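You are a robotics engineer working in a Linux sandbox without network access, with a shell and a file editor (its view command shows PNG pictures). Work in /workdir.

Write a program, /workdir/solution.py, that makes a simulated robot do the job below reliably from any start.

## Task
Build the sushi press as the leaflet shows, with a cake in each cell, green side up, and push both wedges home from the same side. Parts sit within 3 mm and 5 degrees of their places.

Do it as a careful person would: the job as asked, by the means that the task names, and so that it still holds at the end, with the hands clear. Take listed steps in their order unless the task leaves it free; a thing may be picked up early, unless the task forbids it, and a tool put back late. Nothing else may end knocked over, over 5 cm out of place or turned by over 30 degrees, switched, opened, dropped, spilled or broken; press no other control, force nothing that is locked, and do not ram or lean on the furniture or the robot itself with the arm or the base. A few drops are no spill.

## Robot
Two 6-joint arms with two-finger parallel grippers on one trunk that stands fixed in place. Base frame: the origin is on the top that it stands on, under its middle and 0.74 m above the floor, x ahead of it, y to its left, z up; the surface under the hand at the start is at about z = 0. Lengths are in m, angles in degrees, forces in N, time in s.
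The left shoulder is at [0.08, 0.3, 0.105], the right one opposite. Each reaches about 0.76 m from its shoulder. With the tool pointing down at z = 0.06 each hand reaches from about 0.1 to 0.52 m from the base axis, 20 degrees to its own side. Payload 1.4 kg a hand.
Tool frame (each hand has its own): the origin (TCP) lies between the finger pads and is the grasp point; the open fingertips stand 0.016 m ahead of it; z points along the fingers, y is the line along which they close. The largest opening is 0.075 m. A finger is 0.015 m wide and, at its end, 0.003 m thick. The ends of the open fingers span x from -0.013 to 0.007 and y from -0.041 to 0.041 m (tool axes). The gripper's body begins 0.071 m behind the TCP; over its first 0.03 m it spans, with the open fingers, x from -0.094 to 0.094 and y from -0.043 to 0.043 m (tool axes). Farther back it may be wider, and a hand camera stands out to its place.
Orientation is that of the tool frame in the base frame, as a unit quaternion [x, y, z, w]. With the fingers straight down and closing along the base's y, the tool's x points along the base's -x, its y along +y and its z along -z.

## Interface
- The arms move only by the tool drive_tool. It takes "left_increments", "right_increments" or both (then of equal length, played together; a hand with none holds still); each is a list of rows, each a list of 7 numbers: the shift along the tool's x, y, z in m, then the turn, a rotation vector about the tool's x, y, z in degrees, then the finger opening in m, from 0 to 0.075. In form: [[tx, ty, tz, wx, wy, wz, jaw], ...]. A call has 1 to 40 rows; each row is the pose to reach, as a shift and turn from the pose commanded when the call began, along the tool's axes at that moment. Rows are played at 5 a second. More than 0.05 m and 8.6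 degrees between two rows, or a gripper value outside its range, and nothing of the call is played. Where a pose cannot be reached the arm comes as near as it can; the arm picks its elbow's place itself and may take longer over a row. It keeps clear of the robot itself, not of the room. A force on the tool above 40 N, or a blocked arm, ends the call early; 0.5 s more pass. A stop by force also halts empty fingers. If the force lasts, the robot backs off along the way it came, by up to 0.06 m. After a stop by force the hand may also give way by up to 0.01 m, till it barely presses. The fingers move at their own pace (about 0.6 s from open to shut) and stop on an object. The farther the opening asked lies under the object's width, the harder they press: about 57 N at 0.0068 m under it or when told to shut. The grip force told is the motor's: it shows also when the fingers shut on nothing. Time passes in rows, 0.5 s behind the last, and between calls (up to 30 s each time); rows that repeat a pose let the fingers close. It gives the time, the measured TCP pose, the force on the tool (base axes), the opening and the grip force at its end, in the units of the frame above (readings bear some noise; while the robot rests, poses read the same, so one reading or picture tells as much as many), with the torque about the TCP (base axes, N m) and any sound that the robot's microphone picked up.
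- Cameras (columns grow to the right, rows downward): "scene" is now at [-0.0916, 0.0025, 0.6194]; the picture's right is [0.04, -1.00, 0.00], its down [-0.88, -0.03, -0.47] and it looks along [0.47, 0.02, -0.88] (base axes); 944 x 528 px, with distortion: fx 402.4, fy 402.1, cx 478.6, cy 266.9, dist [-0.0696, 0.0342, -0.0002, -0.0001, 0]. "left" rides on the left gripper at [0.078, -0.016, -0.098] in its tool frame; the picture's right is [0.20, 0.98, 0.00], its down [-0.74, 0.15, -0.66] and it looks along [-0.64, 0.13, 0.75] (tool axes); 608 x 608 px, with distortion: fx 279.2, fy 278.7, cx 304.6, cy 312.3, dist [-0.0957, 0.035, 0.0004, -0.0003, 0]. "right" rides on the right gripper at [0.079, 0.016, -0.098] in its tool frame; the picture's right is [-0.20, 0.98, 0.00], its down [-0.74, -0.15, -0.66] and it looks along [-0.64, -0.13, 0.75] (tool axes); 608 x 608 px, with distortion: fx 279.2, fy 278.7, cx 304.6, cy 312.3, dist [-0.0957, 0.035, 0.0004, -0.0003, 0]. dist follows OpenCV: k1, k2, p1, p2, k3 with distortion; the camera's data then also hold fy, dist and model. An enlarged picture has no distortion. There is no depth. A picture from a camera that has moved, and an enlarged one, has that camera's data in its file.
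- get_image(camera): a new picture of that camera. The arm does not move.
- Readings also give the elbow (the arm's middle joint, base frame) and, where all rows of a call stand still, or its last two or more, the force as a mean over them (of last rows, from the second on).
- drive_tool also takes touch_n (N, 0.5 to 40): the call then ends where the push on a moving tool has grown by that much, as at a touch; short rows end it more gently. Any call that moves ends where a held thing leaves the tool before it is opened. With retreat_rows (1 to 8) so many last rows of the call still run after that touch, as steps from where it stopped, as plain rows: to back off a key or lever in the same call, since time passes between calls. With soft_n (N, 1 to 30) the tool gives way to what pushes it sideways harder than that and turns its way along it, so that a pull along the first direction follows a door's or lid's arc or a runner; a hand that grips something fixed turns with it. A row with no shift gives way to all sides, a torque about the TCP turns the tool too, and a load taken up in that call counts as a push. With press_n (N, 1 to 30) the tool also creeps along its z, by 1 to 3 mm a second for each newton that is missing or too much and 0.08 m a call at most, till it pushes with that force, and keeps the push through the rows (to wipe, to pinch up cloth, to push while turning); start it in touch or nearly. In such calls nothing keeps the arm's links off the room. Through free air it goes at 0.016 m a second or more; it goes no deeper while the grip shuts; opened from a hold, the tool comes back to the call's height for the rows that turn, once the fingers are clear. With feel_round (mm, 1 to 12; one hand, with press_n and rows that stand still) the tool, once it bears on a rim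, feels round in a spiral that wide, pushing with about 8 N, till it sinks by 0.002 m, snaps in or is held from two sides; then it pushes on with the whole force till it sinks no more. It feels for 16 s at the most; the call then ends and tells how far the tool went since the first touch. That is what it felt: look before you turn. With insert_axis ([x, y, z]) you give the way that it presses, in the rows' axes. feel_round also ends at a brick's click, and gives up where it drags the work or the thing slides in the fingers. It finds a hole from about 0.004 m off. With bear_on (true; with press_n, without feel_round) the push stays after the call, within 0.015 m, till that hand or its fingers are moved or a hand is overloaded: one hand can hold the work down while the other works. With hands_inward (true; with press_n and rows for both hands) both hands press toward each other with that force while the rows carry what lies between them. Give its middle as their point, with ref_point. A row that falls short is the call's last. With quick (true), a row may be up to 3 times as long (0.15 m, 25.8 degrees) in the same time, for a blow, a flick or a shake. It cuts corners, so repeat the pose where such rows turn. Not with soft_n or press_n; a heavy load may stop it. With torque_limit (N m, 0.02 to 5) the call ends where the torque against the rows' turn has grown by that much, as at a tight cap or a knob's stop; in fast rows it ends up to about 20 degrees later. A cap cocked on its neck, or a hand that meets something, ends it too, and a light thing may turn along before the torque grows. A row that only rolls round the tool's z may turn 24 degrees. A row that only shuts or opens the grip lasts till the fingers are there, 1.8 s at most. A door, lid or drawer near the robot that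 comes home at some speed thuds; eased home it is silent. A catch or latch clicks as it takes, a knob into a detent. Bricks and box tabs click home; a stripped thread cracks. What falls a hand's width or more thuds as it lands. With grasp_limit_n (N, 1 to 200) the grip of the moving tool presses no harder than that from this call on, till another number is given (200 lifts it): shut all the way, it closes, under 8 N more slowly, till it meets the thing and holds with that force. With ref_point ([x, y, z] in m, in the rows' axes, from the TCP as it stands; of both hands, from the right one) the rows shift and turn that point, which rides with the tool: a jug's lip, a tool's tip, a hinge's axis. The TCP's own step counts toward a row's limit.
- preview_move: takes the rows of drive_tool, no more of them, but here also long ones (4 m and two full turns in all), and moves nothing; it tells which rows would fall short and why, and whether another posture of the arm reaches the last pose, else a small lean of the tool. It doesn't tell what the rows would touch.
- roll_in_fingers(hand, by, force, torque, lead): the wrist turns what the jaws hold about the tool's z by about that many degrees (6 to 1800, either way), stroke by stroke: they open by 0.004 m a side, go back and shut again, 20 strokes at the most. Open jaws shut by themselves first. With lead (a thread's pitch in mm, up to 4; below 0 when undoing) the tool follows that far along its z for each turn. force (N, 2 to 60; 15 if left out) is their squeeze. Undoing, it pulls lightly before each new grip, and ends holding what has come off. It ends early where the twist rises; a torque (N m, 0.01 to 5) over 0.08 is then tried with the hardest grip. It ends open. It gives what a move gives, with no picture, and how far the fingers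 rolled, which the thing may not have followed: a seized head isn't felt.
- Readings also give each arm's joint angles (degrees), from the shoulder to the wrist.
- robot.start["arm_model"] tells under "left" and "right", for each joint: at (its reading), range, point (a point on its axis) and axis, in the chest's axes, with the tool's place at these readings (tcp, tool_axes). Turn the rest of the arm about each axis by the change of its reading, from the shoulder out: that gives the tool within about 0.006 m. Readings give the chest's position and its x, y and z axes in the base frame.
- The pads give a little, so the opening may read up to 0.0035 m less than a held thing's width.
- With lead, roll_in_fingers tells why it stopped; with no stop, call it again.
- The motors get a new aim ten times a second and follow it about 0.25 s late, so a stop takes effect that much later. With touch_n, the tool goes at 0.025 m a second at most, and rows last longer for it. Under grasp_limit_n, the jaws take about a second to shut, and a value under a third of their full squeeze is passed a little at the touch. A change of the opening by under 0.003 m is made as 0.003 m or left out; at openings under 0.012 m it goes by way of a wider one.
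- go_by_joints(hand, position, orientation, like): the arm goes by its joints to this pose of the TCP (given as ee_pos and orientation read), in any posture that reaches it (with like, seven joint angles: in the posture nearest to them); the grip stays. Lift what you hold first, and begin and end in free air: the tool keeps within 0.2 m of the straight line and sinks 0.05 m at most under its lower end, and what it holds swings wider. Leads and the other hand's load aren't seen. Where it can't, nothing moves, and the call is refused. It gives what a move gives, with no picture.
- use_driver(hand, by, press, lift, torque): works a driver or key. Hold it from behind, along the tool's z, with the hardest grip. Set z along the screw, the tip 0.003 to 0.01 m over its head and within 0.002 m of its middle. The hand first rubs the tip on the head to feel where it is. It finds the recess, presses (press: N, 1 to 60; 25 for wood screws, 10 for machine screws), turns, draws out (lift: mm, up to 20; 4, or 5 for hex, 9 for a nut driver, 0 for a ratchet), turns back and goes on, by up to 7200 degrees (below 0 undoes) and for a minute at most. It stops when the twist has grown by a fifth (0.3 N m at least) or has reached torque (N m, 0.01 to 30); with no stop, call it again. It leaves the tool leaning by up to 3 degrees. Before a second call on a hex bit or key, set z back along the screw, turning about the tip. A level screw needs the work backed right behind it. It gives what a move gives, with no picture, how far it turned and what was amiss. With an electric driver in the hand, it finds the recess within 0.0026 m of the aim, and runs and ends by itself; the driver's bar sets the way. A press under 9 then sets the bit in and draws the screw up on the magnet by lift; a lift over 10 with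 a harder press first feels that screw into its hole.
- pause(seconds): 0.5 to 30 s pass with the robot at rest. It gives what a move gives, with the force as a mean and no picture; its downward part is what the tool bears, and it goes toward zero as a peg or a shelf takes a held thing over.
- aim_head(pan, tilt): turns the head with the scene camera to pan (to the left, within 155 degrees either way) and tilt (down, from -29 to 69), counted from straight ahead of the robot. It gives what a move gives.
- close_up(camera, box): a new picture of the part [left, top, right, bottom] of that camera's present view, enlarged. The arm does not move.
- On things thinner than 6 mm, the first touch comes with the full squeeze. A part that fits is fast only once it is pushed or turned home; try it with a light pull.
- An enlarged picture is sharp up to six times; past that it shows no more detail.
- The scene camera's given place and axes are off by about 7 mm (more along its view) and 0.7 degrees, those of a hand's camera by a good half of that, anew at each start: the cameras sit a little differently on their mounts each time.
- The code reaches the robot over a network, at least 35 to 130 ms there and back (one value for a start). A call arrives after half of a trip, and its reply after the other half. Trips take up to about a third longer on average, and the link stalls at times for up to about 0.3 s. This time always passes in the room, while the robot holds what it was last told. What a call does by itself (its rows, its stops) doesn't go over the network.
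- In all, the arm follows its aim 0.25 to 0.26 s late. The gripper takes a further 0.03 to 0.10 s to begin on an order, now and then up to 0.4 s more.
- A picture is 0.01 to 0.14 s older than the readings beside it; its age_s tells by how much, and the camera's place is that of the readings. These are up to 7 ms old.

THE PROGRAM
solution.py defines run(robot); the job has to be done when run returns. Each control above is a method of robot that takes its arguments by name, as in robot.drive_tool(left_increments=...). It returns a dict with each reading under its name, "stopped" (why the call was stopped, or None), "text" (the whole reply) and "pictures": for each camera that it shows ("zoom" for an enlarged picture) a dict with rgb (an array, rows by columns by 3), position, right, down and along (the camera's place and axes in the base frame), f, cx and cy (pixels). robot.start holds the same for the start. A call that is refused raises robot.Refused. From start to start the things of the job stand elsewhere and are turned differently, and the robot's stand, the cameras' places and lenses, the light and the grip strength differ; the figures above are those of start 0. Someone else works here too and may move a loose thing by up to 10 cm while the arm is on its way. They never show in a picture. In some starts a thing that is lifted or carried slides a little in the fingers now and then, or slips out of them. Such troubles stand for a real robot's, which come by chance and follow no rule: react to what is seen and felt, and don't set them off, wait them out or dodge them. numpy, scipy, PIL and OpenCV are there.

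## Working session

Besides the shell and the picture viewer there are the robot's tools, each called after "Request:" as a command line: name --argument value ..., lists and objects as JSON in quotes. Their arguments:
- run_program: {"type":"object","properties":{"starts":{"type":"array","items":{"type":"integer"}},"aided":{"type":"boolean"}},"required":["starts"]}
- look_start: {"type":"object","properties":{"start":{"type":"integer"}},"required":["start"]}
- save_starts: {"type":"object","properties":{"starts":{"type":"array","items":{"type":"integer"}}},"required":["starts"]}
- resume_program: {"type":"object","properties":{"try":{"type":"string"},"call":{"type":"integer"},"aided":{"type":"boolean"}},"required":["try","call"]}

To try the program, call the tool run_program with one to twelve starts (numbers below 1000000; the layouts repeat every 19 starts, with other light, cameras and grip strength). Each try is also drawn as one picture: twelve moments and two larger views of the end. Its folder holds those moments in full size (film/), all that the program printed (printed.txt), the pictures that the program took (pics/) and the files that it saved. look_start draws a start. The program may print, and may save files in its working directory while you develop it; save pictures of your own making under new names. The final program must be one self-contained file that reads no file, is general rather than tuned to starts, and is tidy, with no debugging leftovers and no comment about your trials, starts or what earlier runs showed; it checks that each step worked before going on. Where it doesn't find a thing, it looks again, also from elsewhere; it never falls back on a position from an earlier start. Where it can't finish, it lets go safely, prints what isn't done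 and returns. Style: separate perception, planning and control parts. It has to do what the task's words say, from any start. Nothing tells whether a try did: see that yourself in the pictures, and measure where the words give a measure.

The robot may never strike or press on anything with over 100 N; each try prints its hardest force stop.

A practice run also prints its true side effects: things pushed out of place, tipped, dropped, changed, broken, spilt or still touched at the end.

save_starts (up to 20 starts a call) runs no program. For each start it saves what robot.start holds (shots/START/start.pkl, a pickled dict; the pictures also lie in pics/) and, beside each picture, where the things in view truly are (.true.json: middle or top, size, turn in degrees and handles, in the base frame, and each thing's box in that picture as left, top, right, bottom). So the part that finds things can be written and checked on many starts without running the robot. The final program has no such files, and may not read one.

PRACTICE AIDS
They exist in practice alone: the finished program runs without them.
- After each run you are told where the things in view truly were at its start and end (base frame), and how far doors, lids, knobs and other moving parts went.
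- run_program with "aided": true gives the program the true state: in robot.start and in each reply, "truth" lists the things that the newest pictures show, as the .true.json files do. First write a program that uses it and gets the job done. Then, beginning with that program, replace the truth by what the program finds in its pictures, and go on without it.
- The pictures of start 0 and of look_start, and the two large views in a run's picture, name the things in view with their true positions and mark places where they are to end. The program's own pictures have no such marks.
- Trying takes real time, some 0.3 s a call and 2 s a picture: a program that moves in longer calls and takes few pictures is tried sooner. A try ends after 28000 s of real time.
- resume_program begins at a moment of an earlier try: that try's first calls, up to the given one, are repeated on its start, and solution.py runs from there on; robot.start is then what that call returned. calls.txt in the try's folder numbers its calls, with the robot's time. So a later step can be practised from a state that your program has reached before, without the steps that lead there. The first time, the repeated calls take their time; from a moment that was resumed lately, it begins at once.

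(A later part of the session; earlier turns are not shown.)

```bash
cd /workdir && cat src/10_geometry.py src/20_solids.py src/24_shapes.py
```

```text
import functools
import itertools
import math

import cv2
import numpy as np
from scipy import ndimage
from scipy.spatial import ConvexHull
from scipy.spatial.transform import Rotation

# ======================================================================================
# Geometry
# ======================================================================================
MM = 0.001
DEG = math.pi / 180
X, Y, Z = np.eye(3)


def unit(v):
    v = np.asarray(v, float)
    return v / max(np.linalg.norm(v), 1e-12)


def rotation(vector):
    return cv2.Rodrigues(np.asarray(vector, float))[0]


def rotation_vector(matrix):
    return Rotation.from_matrix(matrix).as_rotvec()


def pose(position=(0, 0, 0), turn=None):
    T = np.eye(4)
    T[:3, 3] = position
    if turn is not None:
        T[:3, :3] = turn
    return T


def shift(x=0.0, y=0.0, z=0.0):
    return pose((x, y, z))


def turn(axis, angle):
    return pose(turn=rotation(np.asarray(axis, float) * angle))


def inverse(T):
    return pose(-T[:3, :3].T @ T[:3, 3], T[:3, :3].T)


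def apply(T, points):
    return np.asarray(points) @ T[:3, :3].T + T[:3, 3]


def from_twist(v):
    return pose(v[:3], rotation(v[3:]))


def to_twist(T):
    return np.r_[T[:3, 3], rotation_vector(T[:3, :3])]


def distance(A, B):
    """Shift (m) and turn (rad) between two poses."""
    cosine = (np.trace(A[:3, :3].T @ B[:3, :3]) - 1) / 2
    return float(np.linalg.norm(A[:3, 3] - B[:3, 3])), math.acos(min(1.0, max(-1.0, cosine)))


def blend(A, B, share):
    spin = rotation_vector(A[:3, :3].T @ B[:3, :3])
    return pose(A[:3, 3] + share * (B[:3, 3] - A[:3, 3]), A[:3, :3] @ rotation(share * spin))


def line(A, B, step, angle_step):
    """Poses along the straight way from A (left out) to B."""
    length, angle = distance(A, B)
    count = max(1, math.ceil(length / step - 1e-6), math.ceil(angle / angle_step - 1e-6))
    return [blend(A, B, (i + 1) / count) for i in range(count)]


def moved(T, offset):
    return pose(T[:3, 3] + offset, T[:3, :3])


def skew(points):
    """The matrices of the cross products with points."""
    return np.asarray(points, float)[..., [[0, 2, 1], [2, 0, 0], [1, 0, 0]]] * [[0, -1, 1], [1, 0, -1], [-1, 1, 0]]


def frame(position, z, y):
    """The pose whose z axis is given and whose y axis is as near as it can be to the given one."""
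    z = unit(z)
    x = unit(skew(y) @ z)
    return pose(position, np.column_stack([x, skew(z) @ x, z]))


# ======================================================================================
# Perception: shapes made of convex solids
# ======================================================================================
OTHER, PALE, ORANGE, DARK, BOARD, GREEN, RICE, TABLE = range(8)


class Solid:
    """A convex piece of one material, given by its corners in mm."""

    def __init__(self, corners, material=OTHER):
        corners = np.asarray(corners, float) * MM
        hull = ConvexHull(corners)
        self.corners, self.material, self.facets = corners[hull.vertices], material, corners[hull.simplices]
        self.facet_normals = hull.equations[:, :3]
        first = np.unique(np.round(hull.equations, 5) + 0.0, axis=0, return_index=True)[1]
        self.planes = hull.equations[first]

    def edges(self):
        on_face = np.abs(self.corners @ self.planes[:, :3].T + self.planes[:, 3]) < 1e-6
        shared = on_face.astype(int) @ on_face.T.astype(int)
        return [(self.corners[i], self.corners[j]) for i, j in zip(*np.nonzero(np.triu(shared, 1) >= 2))]


def block(xs, ys, zs, material=OTHER):
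    return Solid([(x, y, z) for x in xs for y in ys for z in zs], material)


def loft(layers, material=OTHER):
    """The hull of rectangles (xs, ys, z)."""
    return Solid([(x, y, z) for xs, ys, z in layers for x in xs for y in ys], material)


def prism(outline, ys, material=OTHER):
    """An outline in x and z, drawn out along y."""
    return Solid([(x, y, z) for x, z in outline for y in ys], material)


def both(half, middle=0.0):
    return middle - half, middle + half


class Shape:
    """A union of solids. Given a spacing, it gets points along its true edges and over its faces."""

    def __init__(self, solids, spacing=None):
        self.solids = solids
        most = max(len(s.planes) for s in solids)
        self.planes = np.array([np.vstack([s.planes] + [s.planes[:1]] * (most - len(s.planes))) for s in solids])
        self.materials = np.array([s.material for s in solids])
        self.corners = np.vstack([s.corners for s in solids])
        self.low, self.high = self.corners.min(0), self.corners.max(0)
        self.centre, self.radius = (self.low + self.high) / 2, np.linalg.norm(self.high - self.low) / 2
        if spacing:
            self._find_edges(spacing)
            self._find_faces()

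    def material_at(self, points):
        inside = ((points @ self.planes[..., :3].reshape(-1, 3).T).reshape(len(points), *self.planes.shape[:2])
                  + self.planes[..., 3]).max(2) < 0
        return np.where(inside.any(1), self.materials[inside.argmax(1)], -1)

    def _find_edges(self, spacing):
        """Keeps the solids' edges that are creases or borders between materials in the union."""
        angles = (np.arange(48) + 0.5) * 2 * math.pi / 48
        found, taken = [], set()
        for a, b in (edge for solid in self.solids for edge in solid.edges()):
            length = np.linalg.norm(b - a)
            count, tangent = round(length / spacing - 0.2), (b - a) / length
            if count < 1:
                continue
            u = unit(np.cross(tangent, Z if abs(tangent[2]) < 0.9 else X))
            ring = np.outer(np.cos(angles), u) + np.outer(np.sin(angles), np.cross(tangent, u))
            points = a + np.outer((np.arange(count) + 0.5) / count, b - a)
            around = self.material_at((points[:, None] + 0.15 * MM * ring).reshape(-1, 3)).reshape(count, -1)
            for point, material in zip(points, around):
                full = material >= 0
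                starts, ends = np.nonzero(full & ~np.roll(full, 1))[0], np.nonzero(full & ~np.roll(full, -1))[0]
                key = tuple(np.round(point / (0.5 * spacing))) + tuple(np.round(np.abs(tangent), 1)) + (full.sum(),)
                if len(starts) != 1 or key in taken:
                    continue
                i, j = starts[0], ends[0]
                if full.sum() != 24 or material[i] != material[j]:
                    taken.add(key)
                    found.append((point, tangent, (unit(ring[i] + ring[i - 1]), unit(ring[j] + ring[(j + 1) % 48])),
                                  (-np.cross(tangent, ring[i]), np.cross(tangent, ring[j])),
                                  (material[i], material[j])))
        self.points, self.tangents, self.flanks, self.normals, self.flank_materials = map(np.array, zip(*found))
        self.blunt = (self.normals[:, 0] * self.normals[:, 1]).sum(1) > math.cos(55 * DEG)
        self.blunt &= self.flank_materials[:, 0] == self.flank_materials[:, 1]
        self.convex = (self.normals[:, 0] * self.flanks[:, 1]).sum(1) < -0.1

    def _find_faces(self, count=400):
        """Scatters points evenly over the outside of the union."""
        rng = np.random.default_rng(0)
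        facets = np.concatenate([s.facets for s in self.solids])
        normals = np.concatenate([s.facet_normals for s in self.solids])
        areas = np.linalg.norm(np.cross(facets[:, 1] - facets[:, 0], facets[:, 2] - facets[:, 0]), axis=1)
        which = rng.choice(len(facets), count, p=areas / areas.sum())
        points = np.einsum('nk,nki->ni', rng.dirichlet(np.ones(3), count), facets[which])
        outside = self.material_at(points + 0.3 * MM * normals[which]) < 0
        self.face_points, self.face_normals = points[outside], normals[which][outside]
        self.face_materials = self.material_at(self.face_points - 0.1 * MM * self.face_normals).clip(0)

    def entry(self, T, eye, points, grow=0.0):
        """Where the rays from the eye enter the shape at pose T, in shares of the way to the points; and which solid."""
        back = inverse(T)
        origin, rays = apply(back, eye), (points - eye) @ T[:3, :3]
        share, which = np.full(len(points), np.inf), np.zeros(len(points), int)
        to_centre = self.centre - origin
        along = rays @ to_centre / np.linalg.norm(rays, axis=1)
        near = np.nonzero(to_centre @ to_centre - along ** 2 < (self.radius + 2 * abs(grow)) ** 2)[0]
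        if len(near):
            gap = (grow - self.planes[..., :3] @ origin - self.planes[..., 3]).T.astype(np.float32)
            normals = self.planes[..., :3].transpose(1, 0, 2).astype(np.float32)
            rays = rays[near].astype(np.float32).T
            enter = np.zeros((len(self.solids), len(near)), np.float32)
            leave = np.full_like(enter, np.inf)
            for normal, height in zip(normals, gap):
                rate = normal @ rays
                rate[np.abs(rate) < 1e-12] = 1e-12
                t = height[:, None] / rate
                np.maximum(enter, t, out=enter, where=rate < 0)
                np.minimum(leave, t, out=leave, where=rate > 0)
            enter[enter >= leave] = np.inf
            share[near], which[near] = enter.min(0), enter.argmin(0)
        return share, which

# ======================================================================================
# Perception: the shapes of the parts (mm; x along, y across, z up from the middle of the underside)
# ======================================================================================
SLAB_TOP, FLOOR_TOP, POST_X, POST_HALF, MORTISE = 20, 26, 122, (10, 8), (105, 122.3)
GROOVE_Y, END_WALL_X, DIVIDER_X, CELL_PITCH = 33, 86, 28, 56


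def base_solids():
    (wide, deep), (low, high) = POST_HALF, MORTISE
    solids = [block(both(140), both(58), (0, SLAB_TOP), ORANGE),
              loft([(both(103.5), both(27.5), SLAB_TOP), (both(103.5), both(27.5), FLOOR_TOP - 1.5),
                    (both(103.5), both(26), FLOOR_TOP)], PALE)]
    for s in (-1, 1):
        x = s * POST_X
        solids += [block(both(103.5), (s * 38.5, s * 52), (SLAB_TOP, FLOOR_TOP), ORANGE),
                   block((s * 103.5, s * 110), both(52), (SLAB_TOP, FLOOR_TOP), ORANGE),
                   block(both(wide, x), both(deep), (SLAB_TOP, low), PALE),
                   block((x - wide, x - 4.7), both(deep), (low, high), PALE),
                   block((x + 4.7, x + wide), both(deep), (low, high), PALE),
                   loft([(both(wide, x), both(deep), high), (both(wide, x), both(deep), 133.2),
                         (both(7.7, x), both(4.5), 140)], PALE)]
    return solids


def wall_solids(length, thickness, height, notches, upward):
    """A wall with notches (place, width) that have chamfered mouths, in its upper or its lower edge."""
    def level(h):
        return h if upward else height - h
    root, end, ys = height - 19.4, length / 2, both(thickness / 2)
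    solids = [block(both(end), ys, (level(0), level(root)), PALE)]
    xs = [-end] + [x for place, width in notches for x in both(width / 2, place)] + [end]
    for a, b in zip(xs[::2], xs[1::2]):
        outline = [(a, root), (b, root), (a, height - 3), (b, height - 3),
                   (a + 1.5 * (a > -end), height), (b - 1.5 * (b < end), height)]
        solids.append(prism([(x, level(h)) for x, h in outline], ys, PALE))
    return solids


def lid_solids():
    feet = [loft([(both(22.9, x), both(25.7), 0), (both(24.4, x), both(27.2), 3), (both(24.4, x), both(27.2), 16)], PALE)
            for x in (-CELL_PITCH, 0, CELL_PITCH)]
    return feet + [block(both(81), both(14.8), (16, 26), PALE), block(both(60), both(7.9), (26, 38), PALE)]


def bar_solids():
    solids = [block(both(POST_X - 11), both(15), (0, 14), ORANGE)]
    for s in (-1, 1):
        solids.append(block((s * (POST_X + 11), s * 141), both(15), (0, 14), ORANGE))
        solids += [block(both(11, s * POST_X), (t * 9, t * 15), (0, 14), ORANGE) for t in (-1, 1)]
    return solids


def wedge_solids():
    sections = ((-8.4, 4, 13.6), (26, 4, 10.1), (30, 2.6, 8.3))
    return [block(both(6.9), (-30, -8.4), (0, 19.9), DARK),
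            Solid([(s * half, y, z) for y, half, top in sections for s in (-1, 1) for z in (0, top)], DARK)]


def cake_solids():
    section = ((4.5, 21.5), (4.5, 27.2), (1.8, 29.8))
    stalks = [prism([(x + s * half, z) for half, z in section for s in (-1, 1)], both(24.5), GREEN) for x in range(-18, 19, 9)]
    return [block(both(22.5), both(25), (0, 21.5), RICE)] + stalks


CROSS_NOTCHES = [(-GROOVE_Y, 11.2), (GROOVE_Y, 11.2)]
LONG_NOTCHES = [(-END_WALL_X, 11.2), (-DIVIDER_X, 7.2), (DIVIDER_X, 7.2), (END_WALL_X, 11.2)]
BOARD_TOP = 8
SHAPES = {'base': Shape(base_solids(), 2.5 * MM),
          'long wall': Shape(wall_solids(206, 10, 44, LONG_NOTCHES, True), 2 * MM),
          'end wall': Shape(wall_solids(100, 10, 38, CROSS_NOTCHES, False), 2 * MM),
          'divider': Shape(wall_solids(100, 6, 38, CROSS_NOTCHES, False), 2 * MM),
          'cake': Shape(cake_solids(), 2 * MM),
          'lid': Shape(lid_solids(), 2 * MM),
          'bar': Shape(bar_solids(), 2 * MM),
          'wedge': Shape(wedge_solids(), 1 * MM),
          'mould board': Shape([block(both(130), both(130), (0, BOARD_TOP), BOARD)], 5 * MM),
          'cake board': Shape([block(both(130), both(150), (0, BOARD_TOP), BOARD)], 5 * MM),
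          'leaflet': Shape([prism([(0, 0), (3, 0), (149, 258), (152, 258)], both(210))], 6 * MM)}
LEAFLET_STAND = Shape([prism([(-5, 0), (144, 264), (200, 264), (200, 0)], both(216))])

# The ways in which each kind of part can lie, the usual one first, with the quarter turns that it takes to right it.
UPRIGHT, ON_FACE, ON_END, OVERTURNED = np.eye(4), turn(X, 90 * DEG), turn(Y, 90 * DEG), turn(X, math.pi)
WALL_RESTS = [(UPRIGHT, 0), (ON_FACE, 2), (ON_END, 1), (OVERTURNED, 2)]
RESTS = {'long wall': WALL_RESTS, 'end wall': WALL_RESTS, 'divider': WALL_RESTS,
         'cake': [(UPRIGHT, 0), (ON_FACE, 1), (ON_END, 1), (OVERTURNED, 2)],
         'lid': WALL_RESTS + [(turn(X, 131 * DEG), 3)],
         'bar': [(UPRIGHT, 0), (ON_FACE, 2)],
         'wedge': [(UPRIGHT, 0), (ON_END, 1), (inverse(ON_END), 1), (turn(Y, math.pi), 2), (ON_FACE, 1)]}
COUNTS = {'base': 1, 'mould board': 1, 'cake board': 1, 'long wall': 2, 'lid': 1, 'bar': 1, 'cake': 3,
          'end wall': 2, 'divider': 2, 'wedge': 2}


def lying(kind, rest, spot=(0, 0, 0), yaw=0.0):
    """The pose of a thing that lies that way with its middle over the spot."""
    shape = SHAPES[kind]
    middle = apply(rest, shape.centre)
    return pose(spot) @ turn(Z, yaw) @ shift(-middle[0], -middle[1], -apply(rest, shape.corners)[:, 2].min()) @ rest
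```

```bash
cd /workdir && cat src/60_arms.py src/70_job.py
```

```text
# ======================================================================================
# Control: the arms
# ======================================================================================
ROW_SHIFT, ROW_TURN, LEG_ROWS = 40 * MM, 8 * DEG, 18


class Trouble(Exception):
    """A step did not work."""


class Rig:
    """The robot and its latest readings."""

    def __init__(self, robot):
        self.robot, self.readings = robot, dict(robot.start)

    def call(self, control, **arguments):
        try:
            reply = getattr(self.robot, control)(**arguments)
        except self.robot.Refused as refusal:
            raise Trouble(f'{control} was refused: {refusal}') from None
        self.readings.update(reply)
        return reply


def legs(side, path):
    """Cuts a path of joint angles at its corners into legs of tool poses, each of which sets off and ends gently."""
    qs = [path[0]]
    for a, b in zip(path, path[1:]):
        count = math.ceil(travel(a, b) / (10 * MM) - 1e-6)
        qs += [a + (b - a) * (i + 1) / count for i in range(count)]
    poses, steps = [tool_pose(side, q) for q in qs], np.diff(qs, axis=0)
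    rows = np.cumsum([0] + [max(*np.divide(distance(A, B), (ROW_SHIFT, ROW_TURN)), np.abs(step).max() / ROW_TURN)
                            for A, B, step in zip(poses, poses[1:], steps)])
    corners = [i + 1 for i, (u, v) in enumerate(zip(steps, steps[1:])) if unit(u) @ unit(v) < math.cos(25 * DEG)]
    ends = rows[[0] + corners + [-1]]
    for begin, end in zip(ends, ends[1:]):
        cuts = np.linspace(begin, end, math.ceil((end - begin) / LEG_ROWS) + 1)
        for first, last in zip(cuts, cuts[1:]):
            shares = np.linspace(0, 1, math.ceil(1.5 * (last - first)) + 3)[1:]
            stations = first + (last - first) * shares ** 2 * (3 - 2 * shares)
            yield [tool_pose(side, q) for q in np.transpose([np.interp(stations, rows, joint) for joint in np.transpose(qs)])]


class Arm:
    """One arm: where it reads that it is, where it truly is, what it holds, and its moves."""

    def __init__(self, rig, side):
        self.rig, self.side, self.jaw = rig, side, WIDEST
        self.calibration = Calibration(side, inverse(self._told_tool()) @ told_pose(rig.robot.start['pictures'][side]))
        self.camera, self.calibrated = Node(np.eye(4)), False
        self.held, self.held_width = None, 0.0
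        self.update(self._told_tool())

    def _told_tool(self):
        readings = self.rig.readings
        return pose(readings[f'{self.side}_ee_pos'], Rotation.from_quat(readings[f'{self.side}_orientation']).as_matrix())

    def update(self, reading):
        self.reading, self.q = reading, joint_angles(self.side, reading)
        self.camera.T = self.calibration.tool(self.q) @ self.calibration.mount()

    def tool(self):
        return self.camera.T @ inverse(self.calibration.mount())

    def width(self):
        return self.rig.readings[f'{self.side}_gripper_width']

    def grip(self):
        return Grip(self.held.kind, inverse(self.held.T) @ self.tool(), self.held_width)

    def nodes(self):
        return arm_nodes(self.calibration, self.q, self.width())

    def mover(self, space):
        load = self.held and (inverse(self.tool()) @ self.held.T, PART_CLOUDS[self.held.kind])
        return Mover(self.calibration, space, max(self.jaw, self.width()), load)

    def drive(self, poses, **options):
        """Plays tool poses as the arm would read them; gives the reason if it was stopped."""
        twists = [to_twist(inverse(self.reading) @ T) for T in poses]
        rows = [[*map(float, v[:3]), *map(float, v[3:] / DEG), float(self.jaw)] for v in twists]
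        stopped = self.rig.call('drive_tool', **{f'{self.side}_increments': rows}, **options)['stopped']
        self.update(self._told_tool())
        if self.held and self.width() < self.held_width - max(4.5 * MM, 0.25 * self.held_width):
            raise Trouble(f'the {self.held.kind} has slipped from the fingers')
        return stopped

    def follow(self, path):
        for leg in legs(self.side, path):
            stopped = self.drive(leg)
            if stopped:
                raise Trouble(f'the {self.side} arm was stopped: {stopped}')

    def slide(self, T, **options):
        """Moves the tool straight to a true pose; gives the reason if it was stopped."""
        q = self.calibration.joints(T)
        if joint_margin(q) < -1.5 * DEG:
            raise Trouble(f'a pose is beyond the reach of the {self.side} arm')
        goal = tool_pose(self.side, q)
        length, angle = distance(self.reading, goal)
        return self.drive(line(self.reading, goal, max(8 * MM, length / 38), max(3 * DEG, angle / 38)) + [goal], **options)

    def feel_to(self, T, force):
        """Slides toward a pose till it is there or something is in the way; gives the distance left."""
        left = distance(self.tool(), T)[0]
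        for _ in range(8):
            stopped, before = self.slide(T, touch_n=force), left
            left = distance(self.tool(), T)[0]
            if not stopped or before - left < 1 * MM or left < 1 * MM:
                break
        return left

    def set_jaw(self, jaw, **options):
        self.jaw = jaw
        for _ in range(5):
            before = self.width()
            self.drive([self.reading], **options)
            if abs(self.width() - jaw) < 1 * MM or abs(self.width() - before) < 0.4 * MM:
                break

    def take_hold(self, body, grip):
        """Notes that a body sits in the fingers as a square grip has it."""
        body.T = self.tool() @ inverse(grip.square)
        body.ride_on(self.camera)
        self.held, self.held_width = body, grip.width

    def let_go(self, jaw):
        body, self.held = self.held, None
        if body:
            body.ride_on(None)
        self.set_jaw(jaw)


# ======================================================================================
# Control: the job
# ======================================================================================
FOLDED = np.array([0, 0, 0, 70, 0, 0]) * DEG
SQUEEZE, SOFT_SQUEEZE = 40.0, 4.5
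LIGHT_TOUCH, FIRM_TOUCH = 4.0, 8.0
MOVES_PER_SLOT = 18


class Job:
    """Builds the press slot by slot, and looks after each step whether it worked."""

    def __init__(self, robot):
        self.rig, self.world = Rig(robot), World()
        self.arms = {side: Arm(self.rig, side) for side in SIDES}
        self.calibrations = {side: arm.calibration for side, arm in self.arms.items()}
        self.eyes = Eyes(self.rig, self.arms, self.world)

    # ---------------------------------------------------------------- getting about
    def mover(self, arm):
        others = [node for other in self.arms.values() if other is not arm for node in other.nodes()]
        return arm.mover(Space(self.world.obstacles(without=arm.held) + others))

    def travel(self, arm, q):
        margins = (10 * MM, 5 * MM) if arm.calibrated else (24 * MM, 14 * MM)
        path = self.mover(arm).path(arm.q, q, margins)
        if path is None:
            raise Trouble(f'no free way for the {arm.side} arm')
        arm.follow(path)

    def park(self, arm):
        if travel(arm.q, PARKED[arm.side]) > 30 * MM:
            self.travel(arm, PARKED[arm.side])

    def use(self, side):
        """Gets the other arm out of the way and this one ready."""
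        arm = self.arms[side]
        for other in self.arms.values():
            if other is not arm:
                self.park(other)
        if not arm.calibrated:
            self.calibrate(arm)
        return arm

    def calibrate(self, arm):
        """Looks at the press from postures that tell most about where the arm truly is."""
        base, good = self.world.base, 0
        arm.set_jaw(WIDEST)
        postures = self.mover(arm).viewpoints(base.T[:3, 3] + 0.04 * Z, (0.2, 0.32), [], 60)
        while good < 5:
            if len(postures) < 8 - good:
                raise Trouble(f'the {arm.side} camera does not make out the press')
            gains = [np.linalg.slogdet(arm.calibration.expected_camera(q)[1])[1] - 2 * travel(arm.q, q) for q in postures]
            self.travel(arm, postures.pop(int(np.argmax(gains))))
            view = self.eyes.hand_view(arm, base.corners() if good > 1 else None, 10 * MM)
            good += self.eyes.fit_press(arm, [view])
        arm.calibrated = True

    # ---------------------------------------------------------------- finding things
    def prepare(self):
        for arm in self.arms.values():
            arm.follow([arm.q, FOLDED, PARKED[arm.side]])
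        pan = self.rig.readings['head pan, tilt'][0]
        for change in (0, 15, -15, 35, -35):
            self.eyes.aim_head(pan + change)
            wide = self.eyes.find_base()
            if wide:
                self.sweep(self.eyes.survey(wide))
                return
        raise Trouble('the base of the press is not to be seen')

    def survey(self):
        for arm in self.arms.values():
            self.park(arm)
        self.sweep(self.eyes.survey())

    def sweep(self, wide):
        """Searches with the hands' cameras for parts still missing, first where the scene camera could not see."""
        grid = np.stack(np.meshgrid(*[np.arange(*span, 0.02) for span in self.world.zone()], [0.02], indexing='ij'), -1)[:, :, 0]
        spots = grid.reshape(-1, 3)
        weights = np.where(wide.inside(wide.project(spots), 10) & wide.unhidden(spots, self.world.bodies), 1.0, 8.0)
        weights[(spots[:, 0] < 0.04) | ~in_sight(spots.mean(0) + 100 * Z, spots, self.world.obstacles()[1:], 0.0)] = 0.0
        for _ in range(14):
            if not self.world.missing(RESTS) or any(arm.held for arm in self.arms.values()):
                return
            target = spots[(ndimage.gaussian_filter(weights.reshape(grid.shape[:2]), 3).ravel() * (weights > 0)).argmax()]
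            weights[np.linalg.norm(spots - target, axis=1) < 0.05] = 0.0
            arm = self.use('left' if target[1] > 0 else 'right')
            arm.set_jaw(WIDEST)
            postures = self.mover(arm).viewpoints(target, (0.2, 0.33), self.world.obstacles()[1:], 12)
            if postures:
                self.travel(arm, min(postures, key=lambda q: travel(arm.q, q)))
                view = self.eyes.search_missing(arm)
                near = np.linalg.norm(spots - arm.camera.T[:3, 3], axis=1) < 0.42
                weights[near & view.inside(view.project(spots), 50) & view.unhidden(spots, self.world.bodies)] = 0.0

    # ---------------------------------------------------------------- taking a part
    def pick(self, slot):
        choice = choose_part(self.world, self.calibrations, slot)
        if choice is None:
            raise Trouble(f'no {slot.kind} can be taken')
        router, visit = choice
        arm, body = self.use(visit.side), router.body
        if arm.jaw < visit.jaw - 1 * MM or arm.jaw > visit.jaw + 1 * MM:
            self.back_off(arm)
            arm.set_jaw(visit.jaw)
        self.travel(arm, arm.calibration.joints(moved(visit.T, visit.away)))
        if not self.eyes.fit_loose(arm, body):
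            self.eyes.find_again(arm, body)
            return
        planned, visit = visit, router.take(arm.side, visit.grip, body.T)
        if visit is None or np.greater(distance(visit.T, planned.T), (9 * MM, 12 * DEG)).any():
            return
        self.grasp(arm, body, visit)

    def back_off(self, arm):
        way = self.mover(arm).way_out(arm.q, 20 * MM)
        if way:
            arm.follow(way)

    def grasp(self, arm, body, visit):
        soft, grip = body.kind == 'cake', visit.grip
        arm.jaw = visit.jaw
        arm.slide(moved(visit.T, visit.away))
        arm.feel_to(moved(visit.T, 4 * MM * unit(visit.away)), LIGHT_TOUCH)
        if arm.feel_to(visit.T, LIGHT_TOUCH) > 3 * MM:
            arm.slide(moved(visit.T, visit.away))
            raise Trouble(f'the fingers met something on their way to the {body.kind}')
        arm.set_jaw(0.0, grasp_limit_n=SOFT_SQUEEZE if soft else SQUEEZE)
        if not grip.width - 4.5 * MM < arm.width() < grip.width + 3 * MM:
            arm.set_jaw(max(visit.jaw, min(arm.width() + 6 * MM, WIDEST)))
            arm.slide(moved(visit.T, visit.away))
            raise Trouble(f'the fingers did not close on the {body.kind} as they should')
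        arm.take_hold(body, grip)
        arm.slide(moved(arm.tool(), FIRST_LIFT * Z))
        if not self.eyes.fit_held(arm, self.eyes.hand_view(arm, body.corners(), 10 * MM)):
            raise Trouble(f'the {body.kind} does not show in the fingers')
        if not soft and not grip.askew.any():
            self.eyes.learn_from_grip(arm, grip)

    # ---------------------------------------------------------------- putting it down
    def put(self, arm, slot):
        if not self.eyes.check_press():
            raise Trouble('the press is not where it was')
        router = Router(self.world, self.calibrations, arm.held, slot)
        visit = router.next_visit(arm.side, arm.grip())
        if visit is None:
            raise Trouble(f'no place for the {arm.held.kind} as it is held')
        if visit.drop is None:
            self.set_down(arm, visit)
        else:
            self.insert(arm, slot, router, visit)

    def carry_to(self, arm, part):
        self.travel(arm, arm.calibration.joints(part @ arm.grip().T))

    def look_at_held(self, arm, *points):
        view = self.eyes.hand_view(arm, np.vstack([arm.held.corners(), *points]), 15 * MM)
        if not self.eyes.fit_held(arm, view):
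            raise Trouble(f'the {arm.held.kind} does not show in the fingers')
        return view

    def release(self, arm, visit):
        arm.let_go(visit.jaw)
        if arm.slide(moved(arm.tool(), visit.away)):
            raise Trouble('the opened hand is caught')

    def set_down(self, arm, visit):
        body = arm.held
        self.carry_to(arm, moved(visit.part, 25 * MM * Z))
        self.look_at_held(arm)
        arm.slide(moved(visit.part, 12 * MM * Z) @ arm.grip().T)
        arm.feel_to(moved(visit.part, -3 * MM * Z) @ arm.grip().T, LIGHT_TOUCH)
        self.release(arm, visit)
        body.T = self.world.ground().resting_prior(body, 1, 1).mean
        body.rested.append(body.T)

    def insert(self, arm, slot, router, visit):
        body, base = arm.held, self.world.base
        home = inverse(base.T) @ moved(visit.part, -visit.drop * router.way)

        def part_at(out):
            return base.T @ moved(home, out * slot.way)
        self.carry_to(arm, part_at(slot.clear))
        self.align(arm, part_at(slot.clear), part_at(0))
        visit = router.seat(arm.side, arm.grip())
        if visit is None or distance(visit.part, part_at(0))[1] > 1:
            return
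        if slot.clear > slot.entry + 15 * MM:
            arm.feel_to(part_at(slot.entry + 5 * MM) @ arm.grip().T, LIGHT_TOUCH)
            self.align(arm, part_at(slot.entry + 5 * MM), part_at(0))
        beyond = 0.0 if visit.drop else 1.5 * MM
        left = arm.feel_to(part_at(visit.drop - beyond) @ arm.grip().T, LIGHT_TOUCH if body.kind == 'cake' else FIRM_TOUCH)
        if left > beyond + 2.5 * MM:
            arm.slide(part_at(slot.clear) @ arm.grip().T)
            print(f'The {slot.name} stuck {(left - beyond) / MM:.0f} mm short of its place.')
            return
        self.release(arm, visit)
        self.world.seat(slot, body)
        self.confirm(arm, slot, visit.drop)

    def align(self, arm, part, home):
        """Brings the held part to a pose by the press, as the hand's camera sees them both."""
        corners = arm.held.shape.corners
        for _ in range(4):
            view = self.look_at_held(arm, apply(home, corners))
            if not self.eyes.fit_press(arm, [view]) and not self.eyes.fit_press(arm, [self.eyes.hand_view(arm)]):
                raise Trouble('the press does not show where it should')
            error = np.linalg.norm(arm.held.corners() - apply(part, corners), axis=1).max()
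            if error > 0.6 * MM:
                arm.feel_to(part @ arm.grip().T, FIRM_TOUCH)
            if error < 2.5 * MM:
                return

    def confirm(self, arm, slot, fall):
        """Looks whether the part sits in its place; if not, it counts as loose again."""
        body, seen = slot.body, self.eyes.fit_seated(arm, slot, fall)
        offset, angle = slot.offset(self.world.base, body)
        if seen and np.abs(offset).max() < (3.5 if body.kind == 'cake' else 2) * MM and angle < 4 * DEG:
            self.world.seat(slot, body)
            return
        slot.body = None
        body.ride_on(None)
        print(f'The {slot.name} does not sit in its place.')

    # ---------------------------------------------------------------- the whole
    def recover(self):
        for arm in self.arms.values():
            if arm.held and arm.width() < arm.held_width - max(4.5 * MM, 0.25 * arm.held_width):
                self.world.bodies.remove(arm.held)
                arm.held = None
        self.survey()

    def fill(self, slot):
        troubled = False
        for _ in range(MOVES_PER_SLOT):
            try:
                if troubled or self.world.missing(RESTS):
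                    self.recover()
                troubled = False
                holder = next((arm for arm in self.arms.values() if arm.held), None)
                if holder:
                    self.put(holder, slot)
                else:
                    self.pick(slot)
            except Trouble as trouble:
                print(f'{slot.name}: {trouble}.')
                troubled = True
            if slot.body:
                return True
        return False

    def build(self):
        self.prepare()
        for slot in self.world.slots:
            if not self.fill(slot):
                return

    def leave(self):
        for arm in self.arms.values():
            self.park(arm)


def run(robot):
    job = Job(robot)
    try:
        job.build()
        job.leave()
    except Trouble as trouble:
        print(f'Giving up: {trouble}.')
    undone = [slot.name for slot in job.world.slots if not slot.body]
    print('Not in place: ' + ', '.join(undone) + '.' if undone else 'The press is built.')
```

```bash
cd /workdir && cat src/22_robot_shapes.py src/30_vision.py
```

```text
# ======================================================================================
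# Perception: the robot's own shape (mm, in the frames of its links)
# ======================================================================================
def skin(solids, spacing):
    """Points over the surface of solids."""
    points = []
    for solid in solids:
        for a, b, c in solid.facets:
            n = math.ceil(max(np.linalg.norm(e) for e in (b - a, c - b, a - c)) / spacing * 1.5)
            i, j = np.triu_indices(n + 1)
            points.append(a + np.outer(i / n, b - a) + np.outer((j - i) / n, c - a))
    points = np.vstack(points)
    first = np.unique(np.round(points / spacing), axis=0, return_index=True)[1]
    return np.vstack([points[first]] + [solid.corners for solid in solids])


def finger_solids(sign):
    """A finger whose pad lies in the plane y = 0."""
    layers = [((-4, 7), 3, 16), ((-18, 7), 7, 0), ((-39, 7), 14, -20), ((-60, 7), 21, -35),
              ((-97, 7), 28, -49), ((-97, 7), 28, -70)]
    layers = [(xs, (0, sign * thickness), z) for xs, thickness, z in layers]
    return [loft(layers[:3]), loft(layers[2:4]), loft(layers[3:])]


def round_rod(radius, centre, zs):
    return Solid([(centre[0] + radius * math.cos(a), centre[1] + radius * math.sin(a), z)
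                  for a in (np.arange(8) + 0.5) * math.pi / 4 for z in zs])


FINGERS = {sign: Shape(finger_solids(sign)) for sign in (1, -1)}
PALM = Shape([block((-97, 7), both(46), (-87, -62)), block((-100, -70), both(16), (-110, -87)),
              round_rod(31, (-44, 0), (-190, -87)), block((-15, 85), both(20), (-130, -113))])
CAMERA_BODY = Shape([block(both(22), both(22), (-28, -1))])
LINKS = {0: Shape([round_rod(42, (0, 0), (-105, -45)), block((-35, 55), both(42), (-45, 35))]),
         1: Shape([block(both(33), both(36), (30, 70)), block(both(27), both(28), (70, 190)),
                   block(both(36), both(42), (190, 302))]),
         2: Shape([block((-40, 75), both(48), (-40, 95)), block((70, 285), both(38), (25, 95))]),
         3: Shape([block((-35, 110), both(36), (-35, 100))])}
ROBOT_STAND = Shape([round_rod(56, (0, 0), (0, 60)), loft([(both(35), both(35), 60), ((-140, 10), both(60), 700)])]
                    + [block((22, 98), both(102, y), (0, 7)) for y in (300, -300)])



# ======================================================================================
# Perception: pictures, and fitting shapes to their edges
# ======================================================================================
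class Node:
    """Something whose pose is estimated: a camera, or a body with a shape. It may ride on another node."""

    def __init__(self, local, shape=None, carrier=None):
        self.local, self.shape, self.carrier = local, shape, carrier

    @property
    def T(self):
        return self.local if self.carrier is None else self.carrier.T @ self.local

    @T.setter
    def T(self, T):
        self.local = T if self.carrier is None else inverse(self.carrier.T) @ T

    def ride_on(self, carrier):
        T = self.T
        self.carrier = carrier
        self.T = T


def told_pose(picture):
    u, _, vt = np.linalg.svd(np.column_stack([picture['right'], picture['down'], picture['along']]))
    return pose(picture['position'], u @ vt)


# Colour of each material against the table's: mean, deviation and correlations of log(R/G), log(G/B) and log(G).
COLOURS = {PALE: ((0.16, 0.30, 0.05), (0.027, 0.038, 0.27), (0.84, -0.65, -0.49)),
           ORANGE: ((0.40, 0.44, -0.53), (0.05, 0.08, 0.27), (0.87, -0.22, -0.2)),
           DARK: ((0.29, 0.22, -0.9), (0.062, 0.087, 0.33), (0.91, -0.61, -0.63)),
           BOARD: ((0.18, 0.14, -0.61), (0.028, 0.039, 0.24), (0.82, -0.53, -0.53)),
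           GREEN: ((0.0, 0.49, 0.02), (0.046, 0.1, 0.18), (-0.23, -0.29, -0.37)),
           RICE: ((0.045, 0.067, -0.1), (0.037, 0.051, 0.3), (0.91, -0.65, -0.71)),
           TABLE: ((0.0, 0.0, -0.05), (0.018, 0.02, 0.17), (0.67, -0.45, -0.4))}
MISTAKEN_FOR = {OTHER: dict.fromkeys(range(8), 1.0), PALE: {RICE: 0.3}, ORANGE: {DARK: 0.7, BOARD: 0.4},
                DARK: {ORANGE: 0.6, BOARD: 0.6, OTHER: 0.4}, BOARD: {DARK: 0.6, RICE: 0.4}, GREEN: {PALE: 0.4},
                RICE: {TABLE: 0.9, OTHER: 0.5}, TABLE: {RICE: 0.9}}
LIKENESS = np.array([[1.0 if a == b else MISTAKEN_FOR[a].get(b, 0.0) for b in range(8)] for a in range(8)], np.float32)


def material_chances(rgb, white):
    """For each pixel, the chance of each material."""
    logs = np.log((rgb + 4) / (white + 4)).astype(np.float32)
    features = logs @ np.array([[1, 0, 0], [-1, 1, 1], [0, -1, 0]], np.float32)
    density = np.full(rgb.shape[:2] + (8,), 2.0, np.float32)
    for material, (mean, deviation, (a, b, c)) in COLOURS.items():
        covariance = np.outer(deviation, deviation) * [[1, a, b], [a, 1, c], [b, c, 1]] + np.diag([0.01, 0.01, 0.1]) ** 2
        root = np.linalg.inv(np.linalg.cholesky(covariance))
        squares = (((features - np.float32(mean)) @ root.T.astype(np.float32)) ** 2).sum(-1)
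        density[..., material] = np.linalg.det(root) * (1 + squares / 4) ** -3.5
    return density / density.sum(-1, keepdims=True)


class View:
    """An enlarged picture, the camera node that took it, and the parts of the robot that hid things in it."""

    def __init__(self, picture, camera, screens=(), slack=1.5 * MM):
        self.camera, self.screens, self.slack = camera, list(screens), slack
        self.focal = np.full(2, float(picture['f']))
        self.middle = np.array([picture['cx'], picture['cy']], float) - 0.5
        self.rgb = np.ascontiguousarray(picture['rgb'][..., :3])
        self.size = np.array(self.rgb.shape[1::-1])
        self.smooth = cv2.GaussianBlur(self.rgb.astype(np.float32), (0, 0), 0.7)
        self.coarse = cv2.GaussianBlur(self.smooth, (0, 0), 0.8)[::2, ::2]
        self.chances = self.likeness = None

    def table_colour(self):
        """The colour of the table: the least warm of the larger areas in front of the robot. None if too little shows."""
        rows, columns = np.indices(self.coarse.shape[:2])
        spots = self.on_level(2 * np.stack([columns, rows], -1), 0.0)
        near = (np.abs(spots[..., 0] - 0.27) < 0.2) & (np.abs(spots[..., 1]) < 0.4) & ~self.covered([], 10 * MM)
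        colours = self.coarse[near & (self.coarse[..., 1] > 50)]
        if len(colours) < 2000:
            return None
        warmth = np.log(colours[:, 0] / np.maximum(colours[:, 2], 1))
        return np.median(colours[warmth < np.percentile(warmth, 10) + 0.12], axis=0)

    def classify(self, white):
        self.chances = material_chances(self.coarse, white)
        self.likeness = self.chances @ LIKENESS.T

    def look_up(self, layers, pixels, which):
        columns = np.clip((pixels[..., 0] * 0.5 + 0.5).astype(int), 0, layers.shape[1] - 1)
        rows = np.clip((pixels[..., 1] * 0.5 + 0.5).astype(int), 0, layers.shape[0] - 1)
        return layers[rows, columns, which]

    def covered(self, bodies, margin):
        """The coarse pixels that the robot or these bodies cover."""
        mask, back = np.zeros(self.coarse.shape[:2], np.uint8), inverse(self.camera.T)
        for node, grow in [(b, margin) for b in bodies] + [(s, margin + self.slack) for s in self.screens]:
            for solid in node.shape.solids:
                local = apply(back @ node.T, solid.corners)
                if local[:, 2].max() > 0.02:
                    local[:, 2] = np.maximum(local[:, 2], 0.02)
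                    outline = cv2.convexHull(np.clip(self.pixels(local) / 2, -2e4, 2e4).round().astype(np.int32))
                    cv2.fillConvexPoly(mask, outline, 1)
                    cv2.polylines(mask, [outline], True, 1, int(np.clip(grow * self.focal[0] / local[:, 2].mean(), 1, 100)))
        return mask > 0

    def pixels(self, local):
        return local[..., :2] / np.maximum(local[..., 2:], 1e-3) * self.focal + self.middle

    def project(self, points):
        return self.pixels(apply(inverse(self.camera.T), points))

    def inside(self, pixels, border=3):
        return ((pixels > border) & (pixels < self.size - 1 - border)).all(-1)

    def shows(self, body):
        return self.inside(self.project(apply(body.T, body.shape.points[::8]))).any()

    def rays(self, pixels):
        flat = (np.asarray(pixels, float) - self.middle) / self.focal
        return np.concatenate([flat, np.ones_like(flat[..., :1])], -1) @ self.camera.T[:3, :3].T

    def on_level(self, pixels, height):
        rays, eye = self.rays(pixels), self.camera.T[:3, 3]
        return eye + rays * ((height - eye[2]) / np.minimum(rays[..., 2:], -1e-3))

    def unhidden(self, points, bodies):
        eye = self.camera.T[:3, 3]
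        seen = in_sight(eye, points, bodies, -0.1 * MM)
        seen[seen] = in_sight(eye, points[seen], self.screens, self.slack)
        return seen

    def materials_toward(self, points, bodies):
        """The material of the first body that each ray through the points meets."""
        nearest, materials = np.full(len(points), np.inf), np.full(len(points), TABLE)
        for body in in_the_way(bodies, self.camera.T[:3, 3], points):
            share, which = body.shape.entry(body.T, self.camera.T[:3, 3], points)
            materials = np.where(share < nearest, body.shape.materials[which], materials)
            nearest = np.minimum(share, nearest)
        return materials


def in_the_way(nodes, eye, points):
    """The nodes that the rays from the eye through the points may meet."""
    if not len(points) or not nodes:
        return []
    rays = (points - eye) / np.linalg.norm(points - eye, axis=1, keepdims=True)
    centres = np.array([apply(node.T, node.shape.centre) for node in nodes]) - eye
    reach = np.array([node.shape.radius for node in nodes]) + 6 * MM
    met = (centres ** 2).sum(1) - np.maximum((rays @ centres.T).max(0), 0) ** 2 < reach ** 2
    return [node for node, near in zip(nodes, met) if near]


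def in_sight(eye, points, nodes, grow):
    """Which points the nodes, grown by that much, leave in sight of the eye."""
    seen = np.ones(len(points), bool)
    for node in in_the_way(nodes, eye, points):
        seen[seen] = node.shape.entry(node.T, eye, points[seen], grow)[0] > 1
    return seen


def sample(image, pixels):
    grid = pixels.reshape(len(pixels), -1, 2).astype(np.float32)
    values = cv2.remap(image, grid, None, cv2.INTER_LINEAR, borderMode=cv2.BORDER_REPLICATE)
    return values.reshape(*pixels.shape[:-1], *image.shape[2:])


class Trace:
    """The visible edge points of one body in one view, and the picture's edges near them."""

    def __init__(self, view, body, bodies, most=700):
        self.view, self.body = view, body
        shape, T = body.shape, inverse(view.camera.T) @ body.T
        local = apply(T, shape.points)
        rays = local / np.linalg.norm(local, axis=1, keepdims=True)
        facing = -np.einsum('nki,ni->nk', shape.normals @ T[:3, :3].T, rays)
        end_on = np.abs(((shape.tangents @ T[:3, :3].T) * rays).sum(1)) > 0.97
        shown = (facing.max(1) > 0) & ~end_on & ~(shape.blunt & (facing.min(1) > 0))
        keep = np.nonzero((local[:, 2] > 0.02) & view.inside(view.pixels(local)) & shown)[0]
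        keep = keep[::max(1, len(keep) // (2 * most))]
        keep = keep[view.unhidden(apply(body.T, shape.points[keep]), bodies)]
        self.index = keep[::max(1, round(len(keep) / most))]
        self.points, self.facing = shape.points[self.index], facing[self.index]
        if len(self.index):
            self._expect(bodies)

    def _frame(self):
        """Each point's pixel, the edge's direction there and its pixels to the mm."""
        view, T = self.view, inverse(self.view.camera.T) @ self.body.T
        origin = view.pixels(apply(T, self.points))
        along = view.pixels(apply(T, self.points + MM * self.body.shape.tangents[self.index])) - origin
        scale = np.linalg.norm(along, axis=1, keepdims=True)
        return origin, along / scale, scale

    def _expect(self, bodies):
        """What should show on the inner and on the outer side of each point."""
        view, shape, rows = self.view, self.body.shape, np.arange(len(self.index))
        origin, along, _ = self._frame()
        front, across = self.facing.argmax(1), along[:, ::-1] * (1, -1)
        inward = view.project(apply(self.body.T, self.points + MM * shape.flanks[self.index, front])) - origin
        self.inward = np.sign((inward * across).sum(1))
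        self.inner = shape.flank_materials[self.index][rows, front]
        beside = view.camera.T[:3, 3] + view.rays(origin - 3 * self.inward[:, None] * across)
        self.alike = view.materials_toward(beside, bodies) == self.inner

    def _colour_weights(self, grid):
        """How well the colours on both sides of each place across the edge suit it."""
        step, material = 3 * self.inward[:, None, None] * self.across[:, None], self.inner[:, None]
        inner = self.view.look_up(self.view.likeness, grid + step, material)
        outer = np.where(self.alike[:, None], self.view.look_up(self.view.likeness, grid - step, material),
                         1 - 0.85 * self.view.look_up(self.view.chances, grid - step, material))
        return 0.15 + 0.85 * inner * outer

    def measure(self, reach):
        """Looks across each edge point, that many pixels both ways."""
        view = self.view
        self.origin, along, scale = self._frame()
        self.across = along[:, ::-1] * (1, -1)
        steps = np.arange(-reach - 2, reach + 3)
        grid = self.origin[:, None] + steps[:, None] * self.across[:, None]
        aside = (np.clip(0.8 * scale, 1.0, 3.0) * along)[:, None]
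        rows = [sample(view.smooth, grid + k * aside) for k in (-1, 0, 1)]
        profile = sum(rows) / 3
        slope = np.linalg.norm(profile[:, 2:] - profile[:, :-2], axis=2) / 2
        drift = np.linalg.norm(rows[2] - rows[0], axis=2)[:, 1:-1] / (2 * np.linalg.norm(aside, axis=2))
        contrast = np.maximum(slope - drift, 0) / (profile[:, 1:-1].mean(2) + 40)
        before, here, after = slope[:, :-2], slope[:, 1:-1], slope[:, 2:]
        strength = np.where((here >= before) & (here > after), contrast[:, 1:-1], 0)
        self.strength = strength ** 2 / (strength ** 2 + 0.025 ** 2) * self._colour_weights(grid[:, 2:-2])
        self.offsets = steps[2:-2] + np.clip((after - before) / np.maximum(2 * (2 * here - before - after), 1e-6), -0.5, 0.5)
        best = np.argsort(-self.strength, axis=1)[:, :6]
        self.peak_strength = np.take_along_axis(self.strength, best, 1)
        self.peak_offsets = np.take_along_axis(self.offsets, best, 1)

    def linearise(self):
        """How far each point has moved across its edge, and how that changes with the pose of each node concerned."""
        view, body = self.view, self.body
        T = inverse(view.camera.T) @ body.T
        local = apply(T, self.points)
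        gone = ((view.pixels(local) - self.origin) * self.across).sum(1)
        g = self.across * view.focal / local[:, 2:]
        g = np.c_[g, -(g * local[:, :2]).sum(1) / local[:, 2]]
        h = g @ T[:3, :3]
        slopes = {body: np.c_[h, np.cross(self.points, h)], view.camera: -np.c_[g, np.cross(local, g)]}
        if body.carrier is not None:
            slopes[body.carrier] = slopes.get(body.carrier, 0) + slopes[body] @ adjoint(inverse(body.local))
        return gone, slopes

    def pull(self, gone, width):
        """The offset to the likely edge of each point, and how far it is to be trusted."""
        gaps = self.peak_offsets - gone[:, None]
        weights = self.peak_strength * np.exp(-0.5 * (gaps / width) ** 2)
        total = weights.sum(1)
        return (weights * gaps).sum(1) / np.maximum(total, 1e-9), total / (total + 0.15), weights.max(1)


def spread(shifts, turns, about=None):
    """The covariance of a pose from deviations (mm, degrees) along and round the axes of a frame given in its own."""
    C = np.diag(np.r_[np.broadcast_to(shifts, 3) * MM, np.broadcast_to(turns, 3) * DEG] ** 2)
    return C if about is None else adjoint(about) @ C @ adjoint(about).T


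def adjoint(T):
    A = np.kron(np.eye(2), T[:3, :3])
    A[:3, 3:] = skew(T[:3, 3]) @ T[:3, :3]
    return A


class Prior:
    """What is known of a node's pose beforehand."""

    def __init__(self, node, covariance, mean=None):
        self.node, self.covariance, self.weight = node, covariance, np.linalg.inv(covariance)
        self.mean = node.T if mean is None else mean

    def error(self):
        return to_twist(inverse(self.mean) @ self.node.T)

    def cost(self):
        return float(self.error() @ self.weight @ self.error())


def noise(trace):
    """The deviation of one edge point in pixels, widened because neighbours err alike."""
    depth = np.linalg.norm(trace.view.camera.T[:3, 3] - trace.body.T[:3, 3])
    return (1.2 + 0.4 * MM * trace.view.focal[0] / max(depth, 0.1)) * max(1.0, len(trace.index) / 150) ** 0.5


def adjust(traces, priors, widths):
    """Moves the nodes that have a prior till the edges fit; gives each node's covariance."""
    span = {prior.node: slice(6 * i, 6 * i + 6) for i, prior in enumerate(priors)}
    for width in widths:
        A, b = np.zeros((6 * len(span),) * 2), np.zeros(6 * len(span))
        for trace in traces:
            gone, slopes = trace.linearise()
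            gap, trust, _ = trace.pull(gone, width)
            for node in span.keys() & slopes.keys():
                weighted = slopes[node].T * trust / (noise(trace) ** 2 + width ** 2)
                b[span[node]] += weighted @ gap
                for other in span.keys() & slopes.keys():
                    A[span[node], span[other]] += weighted @ slopes[other]
        for prior in priors:
            A[span[prior.node], span[prior.node]] += prior.weight
            b[span[prior.node]] -= prior.weight @ prior.error()
        step = np.linalg.solve(A, b)
        for node, part in span.items():
            node.T = node.T @ from_twist(step[part])
    C = np.linalg.inv(A)
    return {node: C[part, part] for node, part in span.items()}


def trace_all(pairs, bodies, reach, most=700):
    traces = [Trace(view, body, bodies, most) for view, body in pairs if view.shows(body)]
    traces = [trace for trace in traces if len(trace.index) >= 6]
    for trace in traces:
        trace.measure(reach)
    return traces


def agreement(traces, width=1.2):
    """The share of the edge points that lie on an edge of the picture, and their number."""
    hits = [trace.pull(trace.linearise()[0], width)[2] for trace in traces]
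    return (float(np.concatenate(hits).mean()), sum(map(len, hits))) if hits else (0.0, 0)


def refine(pairs, bodies, priors, reach=6):
    """Fits from a good start. Pairs are (view, body); bodies are all that may hide others."""
    traces = trace_all(pairs, bodies, reach)
    covariances = adjust(traces, priors, [reach / 2, reach / 3, 1.5, 1.5, 1.2, 1.2, 1.0, 1.0])
    return traces, covariances


def proposals(pairs, bodies, prior, count):
    """The likeliest distinct poses of one node within its prior."""
    node, root = prior.node, np.linalg.cholesky(prior.covariance)
    traces = trace_all(pairs, bodies, 1, max(60, 360 // len(pairs)))
    if not traces:
        return [node.T]
    J = np.vstack([trace.linearise()[1][node] for trace in traces]) @ root
    reach = int(np.clip(2.8 * np.percentile(np.linalg.norm(J, axis=1), 80), 6, 90))
    for trace in traces:
        trace.measure(reach)
    strength = np.vstack([t.strength for t in traces])
    padded, rows = np.pad(strength, ((0, 0), (1, 1))), np.arange(len(J))
    rng = np.random.default_rng(0)
    draws = rng.normal(size=(2500, 6)) * rng.uniform(0.3, 1.4, (2500, 1))
    width = max(reach / 12, 1.5)
    while True:
        field = ndimage.grey_dilation(padded, structure=-0.35 * (np.arange(-int(2 * width), int(2 * width) + 1)[None] / width) ** 2)
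        field = np.maximum(field, 0).astype(np.float32)
        columns = np.clip(np.rint(draws @ J.T).astype(int) + reach + 1, 0, 2 * reach + 2)
        score = field[rows, columns].mean(1) - 0.003 * (draws ** 2).sum(1)
        kept = []
        for i in np.argsort(-score)[:400]:
            if all(np.abs(J[::7] @ (draws[i] - k)).mean() > max(0.6 * width, 1.5) for k in kept):
                kept.append(draws[i])
            if len(kept) == 16:
                break
        if width <= 1.5:
            return [node.T @ from_twist(root @ k) for k in kept[:count]]
        jitter = np.linalg.cholesky(np.linalg.inv(J.T @ J / len(J) / (0.5 * width) ** 2 + 6 * np.eye(6)))
        draws = np.repeat(kept, 80, 0)
        draws += rng.normal(size=draws.shape) @ jitter.T * rng.uniform(0, 1.3, (len(draws), 1))
        width = max(width / 1.7, 1.5)


def locate(pairs, bodies, prior, count=3):
    """Finds one node within its prior; gives the agreement, the number of edge points and the covariance."""
    node, results = prior.node, []
    for T in proposals(pairs, bodies, prior, count):
        node.T = T
        refine(pairs, bodies, [prior], 7)
        traces, covariances = refine(pairs, bodies, [prior], 4)
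        share, number = agreement(traces)
        results.append((share - 0.002 * prior.cost(), share, number, covariances[node], node.T))
    _, share, number, covariance, node.T = max(results, key=lambda r: r[0])
    return share, number, covariance
```

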